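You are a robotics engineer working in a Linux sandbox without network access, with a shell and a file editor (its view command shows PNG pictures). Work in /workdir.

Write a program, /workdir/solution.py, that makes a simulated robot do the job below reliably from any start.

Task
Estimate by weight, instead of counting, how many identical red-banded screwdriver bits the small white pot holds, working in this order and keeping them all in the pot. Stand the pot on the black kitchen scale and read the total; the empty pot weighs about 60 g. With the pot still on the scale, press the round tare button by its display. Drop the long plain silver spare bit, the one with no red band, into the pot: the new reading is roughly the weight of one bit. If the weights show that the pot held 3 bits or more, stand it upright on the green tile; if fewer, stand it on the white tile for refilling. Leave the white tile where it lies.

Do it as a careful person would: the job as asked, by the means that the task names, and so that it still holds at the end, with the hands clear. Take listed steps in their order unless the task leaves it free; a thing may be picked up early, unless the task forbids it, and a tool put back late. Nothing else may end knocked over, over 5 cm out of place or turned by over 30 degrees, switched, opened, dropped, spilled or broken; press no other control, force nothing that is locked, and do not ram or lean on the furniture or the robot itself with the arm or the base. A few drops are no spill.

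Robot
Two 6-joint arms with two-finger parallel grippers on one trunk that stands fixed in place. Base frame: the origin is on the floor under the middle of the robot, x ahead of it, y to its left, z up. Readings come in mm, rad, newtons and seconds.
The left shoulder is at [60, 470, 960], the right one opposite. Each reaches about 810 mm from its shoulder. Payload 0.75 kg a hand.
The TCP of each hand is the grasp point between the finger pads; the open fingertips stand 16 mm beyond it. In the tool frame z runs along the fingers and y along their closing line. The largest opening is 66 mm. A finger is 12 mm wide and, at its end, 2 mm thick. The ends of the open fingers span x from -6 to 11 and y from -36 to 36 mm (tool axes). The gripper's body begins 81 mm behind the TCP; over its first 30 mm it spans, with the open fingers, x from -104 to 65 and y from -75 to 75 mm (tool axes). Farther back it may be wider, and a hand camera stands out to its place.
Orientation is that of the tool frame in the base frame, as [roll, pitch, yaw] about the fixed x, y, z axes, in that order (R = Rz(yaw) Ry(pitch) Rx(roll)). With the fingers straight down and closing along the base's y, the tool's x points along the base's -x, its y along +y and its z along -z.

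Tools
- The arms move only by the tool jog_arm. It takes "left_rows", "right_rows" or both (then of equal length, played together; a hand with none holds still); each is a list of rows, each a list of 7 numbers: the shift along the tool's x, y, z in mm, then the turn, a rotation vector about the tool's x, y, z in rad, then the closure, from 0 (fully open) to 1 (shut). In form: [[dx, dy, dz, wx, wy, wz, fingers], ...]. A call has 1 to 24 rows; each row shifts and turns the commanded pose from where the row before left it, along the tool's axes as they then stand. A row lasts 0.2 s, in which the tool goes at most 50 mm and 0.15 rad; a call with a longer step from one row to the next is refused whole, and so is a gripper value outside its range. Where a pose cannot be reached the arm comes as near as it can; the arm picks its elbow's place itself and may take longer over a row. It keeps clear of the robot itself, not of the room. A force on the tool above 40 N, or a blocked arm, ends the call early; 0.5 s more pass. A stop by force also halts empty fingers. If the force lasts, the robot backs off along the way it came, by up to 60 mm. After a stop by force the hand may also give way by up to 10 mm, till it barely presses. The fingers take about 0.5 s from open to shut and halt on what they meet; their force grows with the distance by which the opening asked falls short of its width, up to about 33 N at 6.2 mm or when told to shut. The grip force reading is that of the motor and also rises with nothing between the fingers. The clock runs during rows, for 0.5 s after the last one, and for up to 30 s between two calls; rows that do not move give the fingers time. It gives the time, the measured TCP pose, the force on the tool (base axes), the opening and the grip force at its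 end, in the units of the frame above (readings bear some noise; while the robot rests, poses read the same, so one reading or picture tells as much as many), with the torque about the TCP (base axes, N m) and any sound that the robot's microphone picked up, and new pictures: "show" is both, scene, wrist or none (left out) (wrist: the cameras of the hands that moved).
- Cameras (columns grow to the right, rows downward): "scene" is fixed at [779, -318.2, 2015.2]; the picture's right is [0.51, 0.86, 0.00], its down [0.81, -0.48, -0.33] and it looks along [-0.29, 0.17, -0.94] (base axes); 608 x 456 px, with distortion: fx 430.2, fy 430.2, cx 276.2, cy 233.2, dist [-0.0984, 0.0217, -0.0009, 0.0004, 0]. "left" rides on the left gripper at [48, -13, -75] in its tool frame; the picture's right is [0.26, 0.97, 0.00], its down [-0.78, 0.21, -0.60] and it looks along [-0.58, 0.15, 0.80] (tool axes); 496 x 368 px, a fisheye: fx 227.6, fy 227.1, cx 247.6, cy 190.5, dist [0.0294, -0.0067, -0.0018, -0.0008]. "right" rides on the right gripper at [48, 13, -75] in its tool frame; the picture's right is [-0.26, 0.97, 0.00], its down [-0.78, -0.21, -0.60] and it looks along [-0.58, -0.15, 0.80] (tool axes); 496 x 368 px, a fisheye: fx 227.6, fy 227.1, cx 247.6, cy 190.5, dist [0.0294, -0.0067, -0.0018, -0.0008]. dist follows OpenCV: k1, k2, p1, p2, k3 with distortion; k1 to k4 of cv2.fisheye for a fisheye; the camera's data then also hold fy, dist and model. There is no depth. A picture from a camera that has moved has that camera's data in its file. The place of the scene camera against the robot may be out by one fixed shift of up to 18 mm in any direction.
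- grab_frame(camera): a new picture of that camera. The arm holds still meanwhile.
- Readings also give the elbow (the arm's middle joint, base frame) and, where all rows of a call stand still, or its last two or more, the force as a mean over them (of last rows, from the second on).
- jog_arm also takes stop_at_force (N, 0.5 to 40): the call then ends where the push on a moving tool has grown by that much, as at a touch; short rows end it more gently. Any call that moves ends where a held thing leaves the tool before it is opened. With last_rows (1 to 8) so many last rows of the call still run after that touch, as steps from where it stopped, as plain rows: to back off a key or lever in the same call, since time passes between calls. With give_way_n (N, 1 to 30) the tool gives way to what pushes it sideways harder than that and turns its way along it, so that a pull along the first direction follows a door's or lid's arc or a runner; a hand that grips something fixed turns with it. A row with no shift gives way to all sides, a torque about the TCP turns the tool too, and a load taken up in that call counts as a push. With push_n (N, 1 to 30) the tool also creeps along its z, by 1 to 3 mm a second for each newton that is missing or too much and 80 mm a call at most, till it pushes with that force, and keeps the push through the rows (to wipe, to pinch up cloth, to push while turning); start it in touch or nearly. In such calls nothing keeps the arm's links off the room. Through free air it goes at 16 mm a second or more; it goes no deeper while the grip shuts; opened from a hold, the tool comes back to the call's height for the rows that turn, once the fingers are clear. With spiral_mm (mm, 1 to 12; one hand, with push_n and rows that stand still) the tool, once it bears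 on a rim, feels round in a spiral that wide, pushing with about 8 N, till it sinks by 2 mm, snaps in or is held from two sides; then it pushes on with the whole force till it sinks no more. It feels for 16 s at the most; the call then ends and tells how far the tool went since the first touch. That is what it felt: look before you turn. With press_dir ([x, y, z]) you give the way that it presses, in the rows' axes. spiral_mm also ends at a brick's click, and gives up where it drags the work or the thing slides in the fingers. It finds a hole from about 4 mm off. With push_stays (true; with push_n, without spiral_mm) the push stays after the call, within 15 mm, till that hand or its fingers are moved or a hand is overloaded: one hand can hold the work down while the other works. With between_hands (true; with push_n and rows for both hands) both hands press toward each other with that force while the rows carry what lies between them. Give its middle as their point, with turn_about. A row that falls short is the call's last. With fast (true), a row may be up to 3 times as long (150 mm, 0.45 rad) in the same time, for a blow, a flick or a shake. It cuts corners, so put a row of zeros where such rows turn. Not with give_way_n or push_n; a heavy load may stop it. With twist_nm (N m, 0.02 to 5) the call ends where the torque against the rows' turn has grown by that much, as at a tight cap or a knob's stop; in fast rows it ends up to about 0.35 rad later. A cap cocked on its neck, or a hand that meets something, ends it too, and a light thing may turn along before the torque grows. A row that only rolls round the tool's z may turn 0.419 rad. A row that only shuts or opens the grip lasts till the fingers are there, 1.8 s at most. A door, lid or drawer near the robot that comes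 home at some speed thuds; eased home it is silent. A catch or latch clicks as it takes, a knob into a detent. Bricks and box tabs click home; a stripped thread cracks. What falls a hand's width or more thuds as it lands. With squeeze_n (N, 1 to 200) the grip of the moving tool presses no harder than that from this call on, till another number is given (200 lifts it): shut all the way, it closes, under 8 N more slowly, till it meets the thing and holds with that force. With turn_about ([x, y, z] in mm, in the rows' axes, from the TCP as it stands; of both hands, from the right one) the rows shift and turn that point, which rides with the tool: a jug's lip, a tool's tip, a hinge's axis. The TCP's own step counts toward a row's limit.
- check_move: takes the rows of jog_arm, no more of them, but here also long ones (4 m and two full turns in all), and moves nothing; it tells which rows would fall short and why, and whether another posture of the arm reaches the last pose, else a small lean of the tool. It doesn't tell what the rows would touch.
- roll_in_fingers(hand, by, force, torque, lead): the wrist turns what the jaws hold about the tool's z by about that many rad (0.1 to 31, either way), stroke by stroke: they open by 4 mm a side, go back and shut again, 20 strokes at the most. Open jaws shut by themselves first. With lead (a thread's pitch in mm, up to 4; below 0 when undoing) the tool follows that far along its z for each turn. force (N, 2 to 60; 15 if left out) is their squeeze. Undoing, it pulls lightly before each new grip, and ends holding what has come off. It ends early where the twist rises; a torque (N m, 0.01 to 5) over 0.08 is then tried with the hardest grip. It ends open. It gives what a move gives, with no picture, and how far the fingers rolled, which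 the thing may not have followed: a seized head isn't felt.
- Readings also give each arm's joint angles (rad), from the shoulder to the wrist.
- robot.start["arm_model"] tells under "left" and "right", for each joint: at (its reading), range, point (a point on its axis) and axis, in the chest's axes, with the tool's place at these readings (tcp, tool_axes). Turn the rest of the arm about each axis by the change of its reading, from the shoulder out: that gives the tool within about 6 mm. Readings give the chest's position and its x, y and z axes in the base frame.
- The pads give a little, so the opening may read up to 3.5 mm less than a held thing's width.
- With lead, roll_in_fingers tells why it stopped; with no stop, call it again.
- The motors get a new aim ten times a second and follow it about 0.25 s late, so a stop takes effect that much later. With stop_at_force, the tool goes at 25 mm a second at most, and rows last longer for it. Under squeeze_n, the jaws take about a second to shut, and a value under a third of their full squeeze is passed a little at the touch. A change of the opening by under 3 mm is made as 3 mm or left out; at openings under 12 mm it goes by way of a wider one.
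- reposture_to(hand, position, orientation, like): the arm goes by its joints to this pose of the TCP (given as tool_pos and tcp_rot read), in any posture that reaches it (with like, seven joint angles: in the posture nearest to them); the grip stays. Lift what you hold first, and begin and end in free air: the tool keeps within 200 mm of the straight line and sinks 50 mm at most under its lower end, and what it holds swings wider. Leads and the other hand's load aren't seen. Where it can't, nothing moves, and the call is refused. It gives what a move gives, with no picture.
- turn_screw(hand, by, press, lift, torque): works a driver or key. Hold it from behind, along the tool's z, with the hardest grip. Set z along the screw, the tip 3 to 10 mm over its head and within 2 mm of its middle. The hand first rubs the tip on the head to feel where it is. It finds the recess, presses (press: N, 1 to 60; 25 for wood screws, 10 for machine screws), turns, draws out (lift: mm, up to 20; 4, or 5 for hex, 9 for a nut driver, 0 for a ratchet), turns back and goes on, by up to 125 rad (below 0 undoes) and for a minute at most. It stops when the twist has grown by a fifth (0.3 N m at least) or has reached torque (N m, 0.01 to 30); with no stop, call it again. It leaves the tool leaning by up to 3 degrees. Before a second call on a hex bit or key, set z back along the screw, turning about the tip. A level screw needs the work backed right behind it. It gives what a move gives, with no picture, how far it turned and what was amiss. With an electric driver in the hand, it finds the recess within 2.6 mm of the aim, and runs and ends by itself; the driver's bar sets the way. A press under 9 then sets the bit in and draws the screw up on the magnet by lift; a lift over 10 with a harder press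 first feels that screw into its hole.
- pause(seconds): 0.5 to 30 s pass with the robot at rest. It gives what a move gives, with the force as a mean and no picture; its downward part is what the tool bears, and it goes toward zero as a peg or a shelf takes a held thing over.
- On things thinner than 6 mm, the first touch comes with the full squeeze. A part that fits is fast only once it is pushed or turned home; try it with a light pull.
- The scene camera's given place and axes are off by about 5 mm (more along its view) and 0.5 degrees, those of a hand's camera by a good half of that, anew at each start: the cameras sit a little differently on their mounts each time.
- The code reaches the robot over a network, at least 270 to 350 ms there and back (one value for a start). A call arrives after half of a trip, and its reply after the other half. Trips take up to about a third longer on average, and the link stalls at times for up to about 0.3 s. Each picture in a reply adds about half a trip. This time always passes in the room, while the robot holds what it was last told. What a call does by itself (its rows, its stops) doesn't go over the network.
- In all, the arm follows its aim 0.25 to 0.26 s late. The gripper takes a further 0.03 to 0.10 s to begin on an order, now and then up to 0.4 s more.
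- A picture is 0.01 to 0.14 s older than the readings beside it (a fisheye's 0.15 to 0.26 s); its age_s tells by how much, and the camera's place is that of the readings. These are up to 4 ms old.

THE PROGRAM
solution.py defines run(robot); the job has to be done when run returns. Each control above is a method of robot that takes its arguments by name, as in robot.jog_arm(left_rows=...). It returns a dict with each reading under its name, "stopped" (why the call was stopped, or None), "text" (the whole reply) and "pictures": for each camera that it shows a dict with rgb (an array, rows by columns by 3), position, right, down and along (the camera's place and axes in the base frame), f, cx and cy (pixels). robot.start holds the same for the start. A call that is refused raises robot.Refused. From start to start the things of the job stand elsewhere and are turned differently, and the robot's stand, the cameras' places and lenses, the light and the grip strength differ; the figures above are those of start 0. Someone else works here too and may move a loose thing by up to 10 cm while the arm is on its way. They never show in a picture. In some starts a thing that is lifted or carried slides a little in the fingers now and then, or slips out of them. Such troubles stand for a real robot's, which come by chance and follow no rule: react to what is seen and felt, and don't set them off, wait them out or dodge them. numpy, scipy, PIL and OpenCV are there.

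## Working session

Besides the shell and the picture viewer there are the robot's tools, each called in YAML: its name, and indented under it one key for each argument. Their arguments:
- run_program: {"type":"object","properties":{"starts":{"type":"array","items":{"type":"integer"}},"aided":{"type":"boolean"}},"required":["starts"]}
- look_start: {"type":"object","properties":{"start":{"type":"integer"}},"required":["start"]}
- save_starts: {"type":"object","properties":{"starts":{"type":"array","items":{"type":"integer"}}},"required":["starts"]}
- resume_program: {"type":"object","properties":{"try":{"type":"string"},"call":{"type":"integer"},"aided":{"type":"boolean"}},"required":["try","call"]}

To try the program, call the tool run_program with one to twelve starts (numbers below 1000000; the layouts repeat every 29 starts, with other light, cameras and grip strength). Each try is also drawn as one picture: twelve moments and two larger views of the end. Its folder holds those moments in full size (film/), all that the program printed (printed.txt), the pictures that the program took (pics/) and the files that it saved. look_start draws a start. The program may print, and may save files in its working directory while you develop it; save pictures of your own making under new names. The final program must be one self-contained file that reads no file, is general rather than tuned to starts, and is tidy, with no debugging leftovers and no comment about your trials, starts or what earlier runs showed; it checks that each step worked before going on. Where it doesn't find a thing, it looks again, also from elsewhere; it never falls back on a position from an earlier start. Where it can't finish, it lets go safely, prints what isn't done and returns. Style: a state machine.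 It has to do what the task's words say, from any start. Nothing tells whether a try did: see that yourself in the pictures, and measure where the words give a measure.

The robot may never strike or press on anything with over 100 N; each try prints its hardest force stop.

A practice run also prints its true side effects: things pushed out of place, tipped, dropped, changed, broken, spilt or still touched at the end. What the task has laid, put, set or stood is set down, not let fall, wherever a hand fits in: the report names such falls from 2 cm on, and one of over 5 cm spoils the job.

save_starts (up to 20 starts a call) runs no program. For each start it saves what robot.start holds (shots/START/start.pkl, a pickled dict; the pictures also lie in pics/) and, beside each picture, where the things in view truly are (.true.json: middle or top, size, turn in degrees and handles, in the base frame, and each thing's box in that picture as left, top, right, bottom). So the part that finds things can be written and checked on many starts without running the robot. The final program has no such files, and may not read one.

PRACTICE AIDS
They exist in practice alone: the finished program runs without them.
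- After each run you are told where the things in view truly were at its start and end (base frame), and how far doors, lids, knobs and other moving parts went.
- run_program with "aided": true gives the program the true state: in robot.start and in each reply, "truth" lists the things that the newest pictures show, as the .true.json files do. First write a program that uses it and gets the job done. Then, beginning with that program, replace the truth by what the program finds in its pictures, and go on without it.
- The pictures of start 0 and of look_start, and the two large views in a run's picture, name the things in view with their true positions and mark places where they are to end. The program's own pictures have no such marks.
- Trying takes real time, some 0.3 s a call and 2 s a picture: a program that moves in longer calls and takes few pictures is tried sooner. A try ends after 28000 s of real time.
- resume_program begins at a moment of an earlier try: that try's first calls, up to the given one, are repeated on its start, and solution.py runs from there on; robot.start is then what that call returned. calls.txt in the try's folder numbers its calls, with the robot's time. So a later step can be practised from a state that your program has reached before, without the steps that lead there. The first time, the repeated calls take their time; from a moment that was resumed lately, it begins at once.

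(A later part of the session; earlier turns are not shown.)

```bash
cd /workdir; ls; ls src dev runs; cat src/a_head.py; cat src/b_view.py
```

```text
__pycache__
an1.py
an2.py
an3.py
an4.py
an5.py
cal.pkl
cal.py
cal2.py
dev
fing.py
fing2.py
geo.py
kin.py
mont.py
pics
runs
shots
solution.py
src
start0
t_scene.py
tab.py
dev:
exp1.py
exp2.py

runs:
003_start1
004_start1
004_start3
004_start5
004_start8

src:
a_head.py
b_view.py
c_search.py
"""Estimate by weight how many bits the pot holds, then stand it on the matching tile.

The scene camera finds the things roughly. Before a hand acts on a thing, the thing's outline
is fitted in that hand's camera, which also corrects the hand's read orientation. The job itself
is the state machine in class Job. Lengths are in mm and angles in rad, in the base frame.
"""
from dataclasses import dataclass, replace

import cv2
import numpy as np
from scipy.optimize import least_squares
from scipy.spatial.transform import Rotation

# The task.
EMPTY_POT_GRAMS = 60.0
ENOUGH_BITS = 3

# The things. A thing's own frame has its origin in the middle of its foot.
BENCH_Z = 860.0
BENCH_X = (470.0, 830.0)            # the part of the room that is searched
BENCH_Y = (-760.0, 620.0)
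POT_HEIGHT, POT_RIM, POT_FOOT, POT_WALL = 50.0, 39.5, 35.0, 2.0
SCALE_SIZE, SCALE_HEIGHT, SCALE_CORNER = (170.0, 220.0), 18.0, 22.0
PAN_MIDDLE = np.array([0.0, -18.0, SCALE_HEIGHT])
DISPLAY_SIZE, DISPLAY_MIDDLE = (61.0, 25.0), np.array([0.0, 86.3, 19.5])
BUTTON_TOP = np.array([-55.0, 86.0, 21.0])
TILE_SIZE, TILE_HEIGHT = (150.0, 74.0), 8.0
BIT_SIZE, BIT_HEIGHT = (50.0, 7.0), 6.4

# The gripper, in the tool frame; a finger's y counts from its gripping face.
FULL_OPENING = 66.0
FINGERTIP = np.array([3.8, 0.0, 16.0])
FINGER_EDGE = np.array([[16.0, 21.8, -25.0], [8.7, 0.3, 16.7], [-1.0, -0.1, 15.5], [-22.9, 6.0, -45.0]])
FINGER_SOLIDS = (
    np.array([[8.7, 0, 16.7], [-1, 0, 15.5], [19, 28, -37], [19, 5, -37], [-30, 8, -62], [-30, 32, -62]]),
    np.array([[x, y, z] for x, z in ((19, -37), (25, -42), (28, -48), (27, -56), (10, -75), (-20, -60))
              for y in (3, 26)]),
)

UP = np.array([0.0, 0.0, 1.0])
DEG = np.pi / 180


def turn(vector):
    """The rotation matrix (or matrices) of a rotation vector (or vectors)."""
    return Rotation.from_rotvec(vector).as_matrix()


def turn_vector(matrix):
    return Rotation.from_matrix(matrix).as_rotvec()


def heading(angle):
    return np.array([np.cos(angle), np.sin(angle), 0.0])


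def level_distance(a, b):
    return float(np.hypot(*(np.asarray(a) - b)[:2]))


def ramp(value, low, high):
    return np.clip((value - low) / (high - low), 0.0, 1.0)


@dataclass
class Thing:
    kind: str                       # "pot", "scale", "green tile", "white tile" or "bit"
    place: np.ndarray
    yaw: float = 0.0

    def to_base(self, points):
        return np.asarray(points) @ turn(UP * self.yaw).T + self.place

    def to_own(self, points):
        return (np.asarray(points) - self.place) @ turn(UP * self.yaw)


# ---------------------------------------------------------------------------------------------
# Pictures

class View:
    """A picture with its camera's pose, and the two features that tell things from the bench:
    how light a pixel is, and how pale (free of the bench's orange)."""

    def __init__(self, picture):
        self.lens = picture
        self.eye = np.array(picture["position"], float)
        self.axes = Rotation.from_matrix([picture[k] for k in ("right", "down", "along")]).as_matrix()
        self.pivot = self.eye
        self.rgb = np.asarray(picture["rgb"], np.float32)
        soft = cv2.GaussianBlur(self.rgb, (0, 0), 0.7)
        self.light = np.log(soft.mean(2) + 25)
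        self.pale = np.log((soft[..., 2] + 20) / (soft[..., 0] + 20))
        self.hidden = np.ones(self.light.shape, np.float32)
        self.hidden[2:-2, 2:-2] = 0
        if picture["model"] == "fisheye":
            rows, columns = np.indices(self.light.shape)
            height, width = self.light.shape
            self.hidden[np.hypot(columns - width / 2, rows - height / 2) > 0.485 * width] = 1

    def project(self, points):
        x, y, z = np.moveaxis((points - self.eye) @ self.axes.T, -1, 0)
        k = self.lens["dist"]
        if self.lens["model"] == "fisheye":
            radius = np.hypot(x, y) + 1e-9
            angle = np.minimum(np.arctan2(radius, z), 1.6)
            a2 = angle * angle
            gain = angle * (1 + a2 * (k[0] + a2 * (k[1] + a2 * (k[2] + a2 * k[3])))) / radius
            u, v = gain * x, gain * y
        else:
            x, y = x / z, y / z
            r2 = np.minimum(x * x + y * y, 2.0)
            gain = 1 + r2 * (k[0] + r2 * (k[1] + r2 * k[4]))
            u = gain * x + 2 * k[2] * x * y + k[3] * (r2 + 2 * x * x)
            v = gain * y + 2 * k[3] * x * y + k[2] * (r2 + 2 * y * y)
        return np.stack([self.lens["f"] * u + self.lens["cx"], self.lens["fy"] * v + self.lens["cy"]], -1)

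    @staticmethod
    def sample(image, pixels):
        """The image's values at a grid of pixels."""
        return cv2.remap(image, pixels.astype(np.float32), None, cv2.INTER_LINEAR,
                         borderMode=cv2.BORDER_REPLICATE)

    def hide(self, solid, margin=4):
        """Leave out of all fits what lies behind this convex solid."""
        share = np.linspace(0, 1, 5)[:, None, None, None]
        points = (solid[:, None] * share + solid[None] * (1 - share)).reshape(-1, 3)
        hull = cv2.convexHull(np.round(self.project(points)).astype(np.int32))
        cv2.fillConvexPoly(self.hidden, hull, 1.0)
        cv2.polylines(self.hidden, [hull], True, 1.0, 2 * margin)

    def normals(self, points, tangents):
        """Where outline points appear, and the outline's outward normals there."""
        pixels = self.project(points)
        along = self.project(points + 0.3 * tangents) - pixels
        along /= np.linalg.norm(along, axis=1)[:, None] + 1e-9
        return pixels, np.stack([-along[:, 1], along[:, 0]], 1)

    def contrast(self, pixels, normals, gains, gap):
        """How much each pixel looks like an outline of the kind that its gains describe
        (1 is a clear edge), and whether it is in sight."""
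        inner, outer = pixels - gap * normals, pixels + gap * normals
        light_in, light_out = self.sample(self.light, inner), self.sample(self.light, outer)
        paler = self.sample(self.pale, inner) - self.sample(self.pale, outer)
        line = self.sample(self.light, pixels) - np.maximum(light_in, light_out)
        strength = (np.maximum(gains[..., 0] * paler, 0) + np.maximum(gains[..., 1] * (light_in - light_out), 0)
                    + np.maximum(gains[..., 2] * line, 0))
        seen = self.sample(self.hidden, inner) + self.sample(self.hidden, outer) < 0.1
        return strength * seen, seen

    def edges(self, pixels, normals, gains, reach):
        """The best edge along each normal: its offset in pixels, its strength, and if in sight."""
        steps = np.arange(-reach - 0.5, reach + 0.6, 0.5)
        grid = pixels[:, None] + normals[:, None] * steps[:, None]
        strength, seen = self.contrast(grid, normals[:, None], gains[:, None], 1.5)
        best = (strength * np.exp(-0.5 * (steps / reach) ** 2))[:, 1:-1].argmax(1) + 1
        before, peak, after = (strength[np.arange(len(best)), best + i] for i in (-1, 0, 1))
        shift = np.clip(0.5 * (before - after) / np.minimum(before - 2 * peak + after, -1e-6), -1, 1)
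        return steps[best] + 0.5 * shift, peak, seen[:, len(steps) // 2]


# ---------------------------------------------------------------------------------------------
# Outlines: points, tangents (anticlockwise as the camera sees them) and gains for
# [paler inside, lighter inside, a thin light line], all in the thing's own frame.

def rectangle(size, middle, step, corner=0.0):
    """Points round a level rectangle, and its outward normals there."""
    points, normals = [], []
    for side in range(4):
        out, along = heading(side * np.pi / 2), heading((side + 1) * np.pi / 2)
        depth, half = size[side % 2] / 2, size[1 - side % 2] / 2 - max(corner, 1.5)
        for s in np.linspace(-half, half, max(3, int(2 * half / step))):
            points.append(out * depth + along * s)
            normals.append(out)
        for angle in np.linspace(0, np.pi / 2, 6)[1:-1] if corner else ():
            normals.append(heading(side * np.pi / 2 + angle))
            points.append(out * (depth - corner) + along * half + normals[-1] * corner)
    return np.array(points) + middle, np.array(normals)


def outline_part(points, tangents, gains):
    return points, tangents, np.broadcast_to(gains, (len(points), 3))


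def pot_outline(eye):
    angles = np.linspace(0, 2 * np.pi, 56, endpoint=False)
    out = np.stack([np.cos(angles), np.sin(angles), 0 * angles], 1)
    along = np.cross(UP, out)
    rim, foot = out * POT_RIM + UP * POT_HEIGHT, out * POT_FOOT
    slope = (POT_RIM - POT_FOOT) / POT_HEIGHT
    facing = ((out - slope * UP) * (eye - rim)).sum(1) / np.linalg.norm(eye - rim, axis=1)
    far, near, gains = facing < 0, facing > 0.12, [5.0, 2.0, 0.0]
    parts = [outline_part(rim[far], along[far], gains),
             outline_part(foot[~far], along[~far], gains),
             outline_part((rim - out * POT_WALL / 2)[near], along[near], [0.0, 0.0, 8.0])]
    cosine = (POT_FOOT + slope * eye[2]) / max(np.hypot(*eye[:2]), 1e-6)
    for side in (1, -1) if abs(cosine) < 0.9 else ():
        flank = heading(np.arctan2(eye[1], eye[0]) + side * np.arccos(cosine))
        rise = flank * slope + UP
        heights = np.linspace(4, POT_HEIGHT - 4, 9)[:, None]
        parts.append(outline_part(flank * POT_FOOT + rise * heights, np.tile(side * rise, (9, 1)), gains))
    return parts


def scale_outline(eye):
    points, out = rectangle(SCALE_SIZE, UP * SCALE_HEIGHT, 6.0, SCALE_CORNER)
    sharp = ((eye - points) * out).sum(1) < 0.25 * (eye[2] - SCALE_HEIGHT)
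    window, window_out = rectangle(DISPLAY_SIZE, DISPLAY_MIDDLE, 3.5)
    return [outline_part(points[sharp], np.cross(UP, out[sharp]), [2.0, -2.0, 0.0]),
            outline_part(window, np.cross(UP, window_out), [0.0, 2.5, 0.0])]


def tile_outline(eye):
    points, out = rectangle(TILE_SIZE, UP * TILE_HEIGHT, 5.0)
    side_shows = ((eye - points) * out).sum(1) > 0.25 * eye[2]
    return [outline_part(points, np.cross(UP, out), np.where(side_shows[:, None], [0, 4.0, 0], [3.0, 2.0, 0]))]


def bit_outline(eye):
    points, out = rectangle(BIT_SIZE, UP * BIT_HEIGHT / 2, 3.0)
    across = np.cross(eye - UP * BIT_HEIGHT / 2, [1.0, 0.0, 0.0])
    points = points + points[:, 1:2] * (across / np.linalg.norm(across) - [0, 1, 0])
    return [outline_part(points, np.cross(UP, out), [4.0, 2.5, 0.0])]


OUTLINES = {"pot": pot_outline, "scale": scale_outline, "bit": bit_outline,
            "green tile": tile_outline, "white tile": tile_outline}


def outline(thing, eye):
    return [np.concatenate(column) for column in zip(*OUTLINES[thing.kind](thing.to_own(eye)))]


@dataclass
class Fit:
    thing: Thing
    camera_turn: np.ndarray         # how the camera is turned about its pivot from its given pose
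    support: float                  # the share of the outline in sight that lies on an edge
    in_sight: float                 # the share of the outline that is in sight


def fit_outline(view, guess, spread, tries=1500):
    """Fit a thing's outline to a picture. Spread tells how far off the guess may be: sideways,
    in height, in yaw, and in the turn of the camera."""
    spread = np.maximum(np.array(spread, float)[[0, 0, 1, 2, 3, 3, 3]], 1e-4)

    def placed(points, changes):
        changes = np.atleast_2d(changes) * spread
        world = points @ turn(UP * (guess.yaw + changes[:, 3:4])).transpose(0, 2, 1)
        world += (guess.place + changes[:, :3] - view.pivot)[:, None]
        return world @ turn(changes[:, 4:]) + view.pivot

    def moved(change):
        return Thing(guess.kind, guess.place + (change * spread)[:3], guess.yaw + (change * spread)[3])

    def traced(change):
        eye = turn((change * spread)[4:]) @ (view.eye - view.pivot) + view.pivot
        points, tangents, gains = outline(moved(change), eye)
        world = placed(points, change)[0]
        return (points, gains, *view.normals(world, placed(points + tangents, change)[0] - world))

    def polish(change):
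        for reach in (5.0, 3.0, 2.0):
            points, gains, pixels, normals = traced(change)
            offsets, strength, seen = view.edges(pixels, normals, gains, reach)
            targets = pixels + offsets[:, None] * normals
            weights = ramp(strength, 0.25, 0.8) * seen

            def misfit(trial):
                errors = ((view.project(placed(points, trial)[0]) - targets) * normals).sum(1)
                return np.r_[weights * errors / np.sqrt(1 + (3 * errors / reach) ** 2), 1.2 * trial]

            change = least_squares(misfit, change, max_nfev=8).x
        _, gains, pixels, normals = traced(change)
        offsets, strength, seen = view.edges(pixels, normals, gains, 3.0)
        on_edge = ramp(strength, 0.2, 0.5) * ramp(np.abs(offsets), 2.0, 1.0) * seen
        return Fit(moved(change), (change * spread)[4:], on_edge.sum() / max(seen.sum(), 15), seen.mean())

    random = np.random.default_rng(0)
    changes, best = random.normal(size=(tries, 7)), np.zeros(7)
    size = np.ptp(traced(best)[2], axis=0).max()
    for gap, jitter in ((10.0, 0.35), (7.0, 0.2), (5.0, 0.1), (3.0, 0.05)):
        points, gains, _, normals = traced(best)
        strength, seen = view.contrast(view.project(placed(points[::2], changes)), normals[::2], gains[::2],
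                                       np.clip(size / 12, 2.0, gap))
        score = (np.minimum(strength, 1.0) + 0.3 * ~seen).mean(1) - 0.004 * (changes ** 2).sum(1)
        leaders = changes[np.argsort(-score)[:tries // 40]]
        best = leaders[0]
        changes = np.repeat(leaders, 20, axis=0)
        changes[1:] += jitter * random.normal(size=changes[1:].shape) * random.uniform(size=(len(changes) - 1, 1))
    return max((polish(change) for change in leaders[:9:4]), key=lambda fit: fit.support * np.sqrt(fit.in_sight))
```

```bash
cd /workdir; cat src/c_search.py; cat kin.py; cat geo.py; cat t_scene.py
```

```text
# ---------------------------------------------------------------------------------------------
# Searching a whole picture

class BenchMap:
    """A picture redrawn as a plan of the level at one height, with colours set against the bench's."""

    def __init__(self, view, height, step):
        x, y = np.meshgrid(np.arange(*BENCH_X, step), np.arange(*BENCH_Y, step))
        self.points, self.step = np.stack([x, y, np.full_like(x, height)], -1), step
        pixels = view.project(self.points)
        self.seen = view.sample(view.hidden, pixels) < 0.1
        red, green, blue = np.moveaxis(np.log(view.sample(view.rgb, pixels) + 20), -1, 0)
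        features = view.sample(view.light, pixels), blue - red, green - red
        self.light, self.pale, self.green = (
            (f - np.median(f[self.seen])) * self.seen if self.seen.any() else 0 * f for f in features)

    def mean(self, image, size, yaw=0.0, offset=(0.0, 0.0), disc=False):
        """For each place: the image's mean over a rectangle or disc laid there."""
        half = int((np.hypot(*size) / 2 + np.hypot(*offset)) / self.step) + 2
        x, y = np.meshgrid(*[np.arange(-half, half + 1) * self.step] * 2)
        u = x * np.cos(yaw) + y * np.sin(yaw) - offset[0]
        v = y * np.cos(yaw) - x * np.sin(yaw) - offset[1]
        beyond = np.hypot(u, v) - size[0] / 2 if disc else np.maximum(abs(u) - size[0] / 2, abs(v) - size[1] / 2)
        kernel = ramp(beyond, self.step / 2, -self.step / 2)
        return cv2.filter2D(image.astype(np.float32), -1, (kernel / kernel.sum()).astype(np.float32),
                            borderType=cv2.BORDER_CONSTANT)

    def rim_mean(self, image, size, width, yaw=0.0, disc=False):
        """For each place: the image's mean over a band round a rectangle or disc laid there."""
        wider = (size[0] + 2 * width, size[1] + 2 * width)
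        share = np.prod(size) / np.prod(wider)
        return (self.mean(image, wider, yaw, disc=disc) - share * self.mean(image, size, yaw, disc=disc)) / (1 - share)

    def peaks(self, kind, score_at, yaws, count, apart):
        """The best places for a thing, as (score, thing)."""
        scores = np.array([score_at(yaw) for yaw in yaws])
        best, found = np.where(self.seen, scores.max(0), -1.0), []
        for _ in range(count):
            row, column = np.unravel_index(best.argmax(), best.shape)
            place = np.r_[self.points[row, column, :2], BENCH_Z]
            found.append((best[row, column], Thing(kind, place, yaws[scores[:, row, column].argmax()])))
            best[np.linalg.norm(self.points[..., :2] - place[:2], axis=-1) < apart] = -1.0
        return found


def scale_candidates(view):
    plan = BenchMap(view, BENCH_Z + SCALE_HEIGHT, 4.0)
    dark = ramp(plan.light, -0.25, -0.55)
    colourless = np.maximum(ramp(plan.pale, 0.2, 0.45), dark)

    def score_at(yaw):
        return (plan.mean(colourless, SCALE_SIZE, yaw) - plan.rim_mean(colourless, SCALE_SIZE, 20, yaw)
                + np.minimum(plan.mean(dark, SCALE_SIZE, yaw), 0.4) - 0.4)

    found = plan.peaks("scale", score_at, np.arange(0, 180, 6) * DEG, 1, 100)
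    return found + [(score, replace(thing, yaw=thing.yaw + np.pi)) for score, thing in found]


def tile_candidates(view, kind):
    plan = BenchMap(view, BENCH_Z + TILE_HEIGHT, 3.0)
    plain = ramp(plan.pale, 0.25, 0.45) * ramp(plan.light, -0.15, 0.05)
    greenish = plain * ramp(plan.green - 0.45 * plan.pale, 0.07, 0.15)

    def score_at(yaw):
        tint = ramp(plan.mean(greenish, TILE_SIZE, yaw), 0.03, 0.2)
        shape = plan.mean(plain, TILE_SIZE, yaw) - plan.rim_mean(plain, TILE_SIZE, 14, yaw)
        return shape * (tint if kind == "green tile" else 1 - tint)

    return plan.peaks(kind, score_at, np.arange(0, 180, 6) * DEG, 2, 80)


def pot_candidates(view):
    plan = BenchMap(view, BENCH_Z + POT_HEIGHT - 5, 3.0)
    plain = ramp(plan.pale, 0.12, 0.35) * ramp(plan.light, -0.6, -0.3)
    rim, floor = (2 * POT_RIM,) * 2, (POT_RIM,) * 2
    score = plan.rim_mean(plain, floor, POT_RIM / 2, disc=True) - plan.rim_mean(plain, rim, 18, disc=True)
    return plan.peaks("pot", lambda yaw: score, [0.0], 5, 50)


def bit_candidates(view):
    plan = BenchMap(view, BENCH_Z + BIT_HEIGHT / 2, 1.5)
    silver = np.clip(plan.pale, -0.1, 0.55) + 0.5 * np.clip(plan.light, -0.6, 0.4)
    length, width = BIT_SIZE

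    def score_at(yaw):
        halves = [plan.mean(silver, (length / 2 - 2, width - 2), yaw, (s * length / 4, 0)) for s in (1, -1)]
        around = [plan.mean(silver, (length, 5), yaw, (0, s * (width + 3))) for s in (1, -1)]
        around += [plan.mean(silver, (10, width), yaw, (s * (length / 2 + 9), 0)) for s in (1, -1)]
        return np.minimum(*halves) - np.maximum(np.max(around, 0), 0)

    return plan.peaks("bit", score_at, np.arange(0, 180, 10) * DEG, 4, 30)
import numpy as np
from scipy.spatial.transform import Rotation as Rot
J=[0,1,3,4,5,6]
class Kin:
    def __init__(s,start,h):
        m=start['arm_model'][h]; o=np.array(start['chest position'])
        s.at=np.array(m['at'])[J]; s.pt=np.array(m['point'])[J]+o
        a=np.array(m['axis'])[J]; s.ax=a/np.linalg.norm(a,axis=1)[:,None]
        s.rng=np.array(m['range'])[J]; s.tcp=np.array(m['tcp'])+o
        s.R=Rot.from_matrix(np.array(m['tool_axes']).T).as_matrix()
    def fk(s,q):
        R=np.eye(3);t=np.zeros(3);ax=[];pt=[]
        for i in range(6):
            ax.append(R@s.ax[i]);pt.append(R@s.pt[i]+t)
            Ri=Rot.from_rotvec(s.ax[i]*(q[i]-s.at[i])).as_matrix()
            t=t+R@(s.pt[i]-Ri@s.pt[i]);R=R@Ri
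        p=R@s.tcp+t; ax=np.array(ax);pt=np.array(pt)
        return p,R@s.R,np.vstack([np.cross(ax,p-pt).T,ax.T])
    def ik(s,p,R,q):
        q=np.array(q,float)
        for _ in range(100):
            p0,R0,Jm=s.fk(q)
            e=np.r_[p-p0,200*Rot.from_matrix(R@R0.T).as_rotvec()]
            if np.abs(e).max()<0.01:break
            Jm=Jm*np.r_[1,1,1,200,200,200][:,None]
            dq=np.linalg.solve(Jm.T@Jm+25*np.eye(6),Jm.T@e)
            q+=dq*min(1,0.3/np.abs(dq).max())
        return q,np.abs(e).max()
import numpy as np, cv2, json, pickle
def project(cam,P):
    P=np.asarray(P,float); sh=P.shape[:-1]
    d=P.reshape(-1,3)-np.asarray(cam['position'])
    x=d@np.asarray(cam['right']); y=d@np.asarray(cam['down']); z=d@np.asarray(cam['along'])
    k=np.asarray(cam['dist'])
    if cam['model']=='fisheye':
        r=np.hypot(x,y)+1e-9; th=np.arctan2(r,z); t2=th*th
        td=th*(1+t2*(k[0]+t2*(k[1]+t2*(k[2]+t2*k[3]))))
        u=td*x/r; v=td*y/r
    else:
        a=x/z;b=y/z;r2=a*a+b*b; g=1+r2*(k[0]+r2*(k[1]+r2*k[4]))
        u=a*g+2*k[2]*a*b+k[3]*(r2+2*a*a); v=b*g+k[2]*(r2+2*b*b)+2*k[3]*a*b
    return np.stack([cam['f']*u+cam['cx'],cam['fy']*v+cam['cy']],-1).reshape(sh+(2,))
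def ortho(cam,x0,x1,y0,y1,z,res):
    # rows: x decreasing (far at the top), cols: y decreasing (left at the left)
    xs=np.arange(x1,x0,-res); ys=np.arange(y1,y0,-res)
    X,Y=np.meshgrid(xs,ys,indexing='ij')
    uv=project(cam,np.stack([X,Y,np.full_like(X,z)],-1)).astype(np.float32)
    return cv2.remap(cam['rgb'],uv[...,0],uv[...,1],cv2.INTER_CUBIC)
def load(s):
    d=pickle.load(open(f'/workdir/shots/{s}/start.pkl','rb'))
    T={}
    for c in ('left','right','scene'):
        for t in json.load(open(f'/workdir/shots/{s}/pics/000_{c}.true.json'))['things']:
            T[t['name']]=t
    return d,T
import sys,time,pickle,json
exec(''.join(open(f'/workdir/src/{n}.py').read() for n in('a_head','b_view','c_search')))
from geo import load
np.set_printoptions(precision=1,suppress=True,linewidth=200)
N={'pot':'glue pot','scale':'kitchen scale','green tile':'green subway tile','white tile':'white subway tile','bit':'long driver bit'}
for s in range(int(sys.argv[1]),int(sys.argv[2])):
    S,T=load(s); v=View(S['pictures']['scene']); t0=time.time()
    if 'kitchen scale' not in T: T['kitchen scale']=dict(centre=np.array(T['kitchen scale pan']['top'])+[0,18,0])
    o=[]
    for k,C in (('scale',scale_candidates(v)),('pot',pot_candidates(v)),('green tile',tile_candidates(v,'green tile')),('white tile',tile_candidates(v,'white tile')),('bit',bit_candidates(v))):
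        if N[k] not in T: T[N[k]]=load(s%29)[1][N[k]]
        c=T[N[k]]['centre']; z=[]
        for sc,t in C[:3 if k in('pot','bit') else 2]:
            f=fit_outline(v,t,(5,12 if k=='scale' else 2,4*DEG,0),400)
            d=level_distance(f.thing.place,c); z.append('%.2f/%.2f%s'%(sc,f.support,'*%d'%d if d<35 else ''))
        o.append(k[:3]+' '+' '.join(z))
    print(s,' | '.join(o),'%.1fs'%(time.time()-t0))
```

```bash
cd /workdir; cat fing.py; cat fing2.py; cat cal.py; cat dev/exp2.py; cat mont.py
```

```text
import pickle,numpy as np,cv2
from geo import *
from scipy.spatial.transform import Rotation as Rot
from scipy.optimize import least_squares
from PIL import Image
np.set_printoptions(precision=2,suppress=True,linewidth=200)
def toolcam(S,h):
    c=S['pictures'][h]; p=np.array(S[h+'_tool_pos']); R=Rot.from_euler('xyz',S[h+'_tcp_rot']).as_matrix()
    return dict(c,position=R.T@(c['position']-p),right=R.T@c['right'],down=R.T@c['down'],along=R.T@c['along'])
if __name__=='__main__':
  for s in range(8):
    S=pickle.load(open(f'shots/{s}/start.pkl','rb'))
    for h in('right','left'):
        c=toolcam(S,h); print(s,h,c['position'],c['along'],c['right'],c['f'],c['cx'],c['cy'])
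  S=pickle.load(open('shots/1/start.pkl','rb')); c=toolcam(S,'right')
  def tri(obs):
    f=lambda P: np.concatenate([project(c,[P[0],sg*(w/2+P[1])+P[3],P[2]])-uv for sg,w,uv in obs]+[[P[3]*.1]])
    r=least_squares(f,[0,0,0,0]); print(r.x,r.fun)
  tri([(-1,66,(172,162.5)),(-1,30,(206,153)),(1,66,(311,127.5)),(1,30,(271,136)),(1,0,(239,145))])
  tri([(-1,66,(179.5,178.5)),(-1,30,(212.5,169.5)),(1,66,(313,145)),(1,30,(274,153))])
  tri([(-1,66,(158,341)),(1,66,(392,318)),(-1,30,(197,341))])
  tri([(-1,66,(96,232)),(-1,30,(143,222)),(-1,0,(197,211))])
  tri([(-1,66,(50,262)),(-1,30,(93,256)),(-1,0,(157,252)),(1,0,(228,235)),(1,66,(446,205))])
  tri([(1,30,(450,236)),(1,0,(368,262)),(-1,30,(52,275)),(-1,66,(24,278))])
  tri([(1,66,(473,143)),(1,30,(412,157)),(1,0,(331,174))])
  tri([(1,66,(410,162)),(1,30,(318,182)),(1,0,(230,200))])
  ims=[]
  for s in range(12):
    S=pickle.load(open(f'shots/{s}/start.pkl','rb'))
    for h in('right','left'):
        c=toolcam(S,h); a=(255*(c['rgb']/255)**.6).astype(np.uint8); im=cv2.resize(a,None,fx=2,fy=2,interpolation=cv2.INTER_CUBIC)
        for u in project(c,[[5.5,33,16],[5.5,-33,16],[-5.5,33,16],[-5.5,-33,16]]): cv2.circle(im,tuple(np.int32(u*2+.5)),2,(255,0,0),-1)
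        ims.append(im[220:400,300:700])
  Image.fromarray(np.vstack([np.hstack(ims[i:i+4]) for i in range(0,24,4)])).save('/tmp/a.png')
from fing import *
def lines(v,w=66):
    A=np.array([v[0],v[1],v[2]]);B=np.array([v[3],v[4],v[5]]);C=np.array([v[6],v[7],-45]);D=np.array([v[8],v[9],-25])
    out=[]
    for sg in(1,-1):
        f=lambda P:np.array([P[0],sg*(P[1]+w/2),P[2]])
        for P,Q,lo,hi,n in((D,A,.1,.93,14),(A,B,.2,.8,5),(B,C,.05,.75,16)):
            P,Q=f(P),f(Q); s=np.linspace(lo,hi,n)[:,None]; out.append((P+(Q-P)*s,np.tile((Q-P)/np.linalg.norm(Q-P)*sg,(n,1))))
    return np.vstack([o[0] for o in out]),np.vstack([o[1] for o in out])
def meas(c,v,t,w,rng):
    g=cv2.GaussianBlur(np.log(c['rgb'][...,0].astype(np.float32)+30),(0,0),.8)
    P,T=lines(v,w); uv=project(c,P+t); d=project(c,P+t+T*.3)-uv; n=np.c_[-d[:,1],d[:,0]]; n/=np.linalg.norm(n,axis=1)[:,None]
    s=np.arange(-rng-1,rng+1.01,.5); X=(uv[:,None]+n[:,None]*s[None,:,None]).astype(np.float32)
    val=cv2.remap(g,X[...,0],X[...,1],cv2.INTER_LINEAR); d=val[:,4:]-val[:,:-4]; s=s[2:-2]
    k=np.clip(d.argmax(1),1,len(s)-2); i=np.arange(len(k)); a,b,cc=d[i,k-1],d[i,k],d[i,k+1]
    off=s[k]+.5*np.clip(.5*(a-cc)/np.minimum(a-2*b+cc,-1e-6),-1,1)
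    return uv+n*off[:,None],n,b>.15
C=[]
for s in range(40):
    S=pickle.load(open(f'shots/{s}/start.pkl','rb'))
    for h in('right','left'): C.append(toolcam(S,h))
v=np.array([6,.3,16,-3,0,16,-30,10,14,20.]); T=np.zeros((len(C),3))
for it,rng in enumerate((14,10,6,4,3)):
    M=[meas(c,v,t,66,rng) for c,t in zip(C,T)]
    def f(x):
        P,_=lines(x[:10]); o=[]
        for k,(c,(U,n,ok)) in enumerate(zip(C,M)): o.append(((project(c,P+x[10+3*k:13+3*k])-U)*n).sum(1)*ok)
        return np.r_[np.concatenate(o),x[10:]*.15,(x[[2,5]]-16)*3,x[4]*3]
    from scipy.sparse import lil_matrix
    n=70; Sp=lil_matrix((n*len(C)+3*len(C)+3,10+3*len(C))); Sp[:,:10]=1
    for k in range(len(C)): Sp[n*k:n*k+n,10+3*k:13+3*k]=1
    for k in range(3*len(C)): Sp[n*len(C)+k,10+k]=1
    r=least_squares(f,np.r_[v,T.ravel()],loss='soft_l1',f_scale=.5,jac_sparsity=Sp,max_nfev=25); v=r.x[:10];T=r.x[10:].reshape(-1,3)
    print(v,np.median(np.abs(r.fun)),T[::2].mean(0),T[1::2].mean(0),T.std(0),np.abs(T).max(0))
ims=[]
for c,t in list(zip(C,T))[:4]:
    im=cv2.resize((255*(c['rgb']/255)**.6).astype(np.uint8),None,fx=1.5,fy=1.5)
    for u in project(c,lines(v)[0]+t): cv2.circle(im,tuple(np.int32(u*1.5+.75)),1,(255,0,0),-1)
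    ims.append(im[150:])
Image.fromarray(np.vstack([np.hstack(ims[i:i+2]) for i in (0,2)])).save('/tmp/a.png')
import pickle,numpy as np,cv2,sys
from geo import project
from kin import *
from scipy.optimize import least_squares
from PIL import Image
np.set_printoptions(precision=1,suppress=True,linewidth=200)
def rr(sx,sy,r,step=6):
    P=[];N=[]
    for k,(a,b) in enumerate([(1,1),(-1,1),(-1,-1),(1,-1)]):
        if r>0:
            for t in np.linspace(0,np.pi/2,6)+k*np.pi/2: P.append([a*(sx/2-r)+r*np.cos(t),b*(sy/2-r)+r*np.sin(t)]);N.append([np.cos(t),np.sin(t)])
    m=max(r,2)+1
    for s in (1,-1):
        for u in np.linspace(-sx/2+m,sx/2-m,int(sx/step)): P.append([u,s*sy/2]);N.append([0,s])
        for u in np.linspace(-sy/2+m,sy/2-m,int(sy/step)): P.append([s*sx/2,u]);N.append([s,0])
    return np.array(P),np.array(N,float)
def place(PN,c,z,yaw=0):
    y=np.radians(yaw);M=np.array([[np.cos(y),np.sin(y)],[-np.sin(y),np.cos(y)]])
    return np.c_[PN[0]@M+c[:2],np.full(len(PN[0]),z)],np.c_[PN[1]@M,np.zeros(len(PN[0]))]
def moved(cam,x):
    R=Rot.from_rotvec(x[3:6]/1000).as_matrix()
    return dict(cam,position=cam['position']+x[:3],right=R@cam['right'],down=R@cam['down'],along=R@cam['along'])
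def model(T,eye,sh):
    out=[]
    c=np.array(T['kitchen scale pan']['top'])[:2]+[0,18]
    P,N=place(rr(170,220,sh[0]),c,878); far=((P-eye)*N).sum(1)>10
    out.append((P[far],N[far],-1))
    out.append((*place(rr(sh[1],sh[2],0,3),c+[sh[3],sh[4]],878+sh[5]),1))
    for n in('green subway tile','white subway tile'):
        if n in T:
            P,N=place(rr(150,sh[6],0),np.array(T[n]['centre']),868,T[n]['yaw']); out.append((P,N,1))
    return out
def fingers(h):
    m=np.zeros((368,496),np.uint8)
    for p in ([(176,152),(188,172),(168,368),(0,368),(0,235),(60,225),(100,195)],[(304,118),(440,138),(496,138),(496,368),(400,368),(304,150)]):
        p=np.array(p); 
        if h=='left': p[:,0]=495-p[:,0]
        cv2.fillPoly(m,[p],1)
    Y,X=np.mgrid[:368,:496]; m[np.hypot(X-248,Y-184)>240]=1; m[:3]=1;m[-3:]=1
    return cv2.dilate(m,np.ones((5,5)))
def match(cam,parts,g,mask,rng):
    out=[]
    for P,N,pol in parts:
        uv=project(cam,P); t=project(cam,P+np.cross([0,0,1],N)*.5)-uv; n=np.c_[t[:,1],-t[:,0]]; n/=np.linalg.norm(n,axis=1)[:,None]
        n*=np.sign(((project(cam,P+N*.5)-uv)*n).sum(1))[:,None]
        s=np.arange(-rng-1,rng+1.01,.5); X=(uv[:,None]+n[:,None]*s[None,:,None]).astype(np.float32)
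        v=cv2.remap(g,X[...,0],X[...,1],cv2.INTER_LINEAR); bad=cv2.remap(mask,X[...,0],X[...,1],cv2.INTER_NEAREST,borderValue=1)>0
        d=(v[:,:-4]-v[:,4:])*pol; d[bad[:,:-4]|bad[:,4:]]=0; s=s[2:-2]
        k=np.clip((d*np.exp(-.5*(s/rng)**2)).argmax(1),1,len(s)-2); i=np.arange(len(k))
        a,b,c=d[i,k-1],d[i,k],d[i,k+1]; off=s[k]+.5*np.clip(.5*(a-c)/np.minimum(a-2*b+c,-1e-6),-1,1)
        out.append((uv+n*off[:,None],n,(b>12)&~bad[:,len(s)//2]))
    return out
SH=np.array([20,64,26,0,86,0,74.])
def fitcam(cam,h,T,sh=SH,x=None):
    g=cv2.GaussianBlur(cam['rgb'][...,1:].astype(np.float32).mean(2),(0,0),.8); mask=fingers(h)
    x=np.zeros(6) if x is None else x
    for rng in (16,12,8,5,3,3):
        c=moved(cam,x); parts=model(T,c['position'],sh); M=match(c,parts,g,mask,rng)
        P=np.vstack([p[0] for p in parts]); U,n,ok=[np.concatenate(z) for z in zip(*M)]
        f=lambda x: np.r_[((project(moved(cam,x),P[ok])-U[ok])*n[ok]).sum(1),x[:3]/20,x[3:]/100]
        r=least_squares(f,x,loss='cauchy',f_scale=rng/5); x=r.x
    return x,np.median(np.abs(r.fun)),ok.sum(),(c['position'],U,n,ok)
if __name__=='__main__':
  OUT=[]
  for s in (1,3,5,8):
    S,L=pickle.load(open(f'runs/004_start{s}/log.pkl','rb')); T={t['name']:t for t in S['truth']}; ims=[]
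    for e in L:
        if e['pic'] is None: continue
        h=e['h']; cam=e['pic']['pictures'][h]
        x,r,n,M=fitcam(cam,h,T); q=np.array(e['r'][h+'_joint angles'])[J]
        p=np.array(e['r'][h+'_tool_pos']); R=Rot.from_euler('xyz',e['r'][h+'_tcp_rot']).as_matrix()
        dt=x[:3]+np.cross(x[3:]/1000,p-cam['position']); az=np.arctan2(R[0,1]*-1,R[1,1])
        az=np.arctan2(p[1]-(470 if h=='left' else -470),p[0]-60); A=Rot.from_euler('z',-az).as_matrix()
        print(s,h[0],'tcp err(rad,lat,z)',A@dt,'rot deg arm',np.degrees(A@x[3:]/1000),'tool',np.degrees(R.T@x[3:]/1000),'res %.2f'%r,n,'q',(q*100).astype(int))
        OUT.append((s,h,cam,T,x,M,q,p,R))
        im=cam['rgb'].copy()
        for P,N,pol in model(T,cam['position'],SH):
            for u in project(moved(cam,x),P): cv2.circle(im,tuple(np.int32(u*16)),10,(255,0,0),-1,cv2.LINE_AA,4)
        ims.append(im)
    Image.fromarray(np.vstack([np.hstack(ims[i:i+3]) for i in (0,3,9,12)])).save(f'/tmp/c{s}.png')
  pickle.dump(OUT,open('cal.pkl','wb'))
import numpy as np, pickle, sys
sys.path.insert(0,'/workdir')
from kin import *
LOG=[]
def pose(r,h): return np.array(r[h+'_tool_pos'],float), Rot.from_euler('xyz',r[h+'_tcp_rot']).as_matrix()
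def tool(az,t,roll=0,lean=0):
    R0=np.diag([-1.,1,-1])
    return Rot.from_euler('z',az,degrees=True).as_matrix()@Rot.from_euler('x',lean,degrees=True).as_matrix()@Rot.from_euler('y',-t,degrees=True).as_matrix()@R0@Rot.from_euler('z',roll,degrees=True).as_matrix()
def run(robot):
    rng=np.random.default_rng(int(robot.start['left_tool_pos'][0]*10))
    cmd={h:pose(robot.start,h) for h in ('left','right')}
    K={h:Kin(robot.start,h) for h in cmd}
    Q={h:K[h].ik(*cmd[h],K[h].at)[0] for h in cmd}
    def goq(h,q,g=0,tag='',pic=False,speed=25):
        p0,R0=cmd[h]; p1,R1,_=K[h].fk(q)
        n=int(max(2,np.ceil(np.linalg.norm(p1-p0)/speed),np.ceil(np.abs(q-Q[h]).max()/0.08)))
        rows=[]
        for s in np.arange(1,n+1)/n:
            p,R,_=K[h].fk(Q[h]+(q-Q[h])*s)
            rows.append([*(R0.T@(p-p0)),*Rot.from_matrix(R0.T@R).as_rotvec(),g]); p0,R0=p,R
        rows+=[[0]*6+[g]]*2
        rows=[[float(x) for x in r] for r in rows]
        for i in range(0,len(rows),24): r=robot.jog_arm(**{h+'_rows':rows[i:i+24]})
        if r['stopped'] or 'short' in r['text']: print(tag,r['stopped'],r['text'])
        cmd[h]=(p0,R0); Q[h]=q.copy()
        P=robot.grab_frame(camera=h) if pic else None
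        LOG.append(dict(tag=tag,h=h,q=q.copy(),r=r,pic=P))
    def go(h,p,R,**kw):
        q,e=K[h].ik(np.array(p,float),R,np.r_[Q[h][0],0.5,1.1,0,1,0])
        if e>0.1 or q[2]<0.42: return False
        goq(h,q,**kw); return True
    for h,sy in (('right',-470),('left',470)):
        o='left' if h=='right' else 'right'
        go(o,[300,-sy*1.15,1120],tool(0,0))
        go(h,[400,sy*0.5,1120],tool(0,0))
        T={t['name']:t for t in robot.start['truth']}
        c=np.array(T['kitchen scale pan']['top'])
        if h=='left': c=c+[-20,60,0]
        k=0
        while k<9:
            t=rng.uniform(-5,45); az=np.degrees(np.arctan2(c[1]-sy,c[0]-60))+rng.uniform(-12,12)
            back=rng.uniform(20,120)
            p=c+[-back*np.cos(np.radians(az)),-back*np.sin(np.radians(az)),rng.uniform(90,140)-t*0.4]
            if not go(h,p,tool(az,t,rng.uniform(-25,25)*(k%2),rng.uniform(-6,6)),tag='cal',pic=True): continue
            k+=1
            for j in range(3):
                q=Q[h]+rng.choice([-1,1],6)*rng.uniform(.05,.09,6)
                if q[2]>0.42 and K[h].fk(q)[0][2]>975: goq(h,q,tag='rnd',speed=15)
        k=0
        while k<12:
            p=np.array([rng.uniform(480,660),sy-np.sign(sy)*rng.uniform(0,350),rng.uniform(990,1030)])
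            az=np.degrees(np.arctan2(p[1]-sy,p[0]-60))
            if not go(h,p,tool(az,rng.uniform(0,45),rng.uniform(-40,40),rng.uniform(-6,6)),tag='far'): continue
            k+=1
            for j in range(4):
                q=Q[h]+rng.choice([-1,1],6)*rng.uniform(.05,.09,6)
                if q[2]>0.42 and K[h].fk(q)[0][2]>975: goq(h,q,tag='rnd',speed=15)
        go(h,[400,sy*0.8,1120],tool(0,0))
    pickle.dump((robot.start,LOG),open('log.pkl','wb'))
import sys
from PIL import Image, ImageDraw
def mont(files,out,cols=3,scale=1):
    ims=[Image.open(f).convert('RGB') for f in files]
    w=max(i.width for i in ims);h=max(i.height for i in ims)
    w=int(w*scale);h=int(h*scale)
    rows=(len(ims)+cols-1)//cols
    M=Image.new('RGB',(w*cols,h*rows))
    for k,(im,f) in enumerate(zip(ims,files)):
        im=im.resize((int(im.width*scale),int(im.height*scale)),Image.BICUBIC)
        ImageDraw.Draw(im).text((4,4),f.split('/')[-1],fill=(255,255,0))
        M.paste(im,((k%cols)*w,(k//cols)*h))
    M.save(out)
if __name__=='__main__':
    mont(sys.argv[4:],sys.argv[1],int(sys.argv[2]),float(sys.argv[3]))
```

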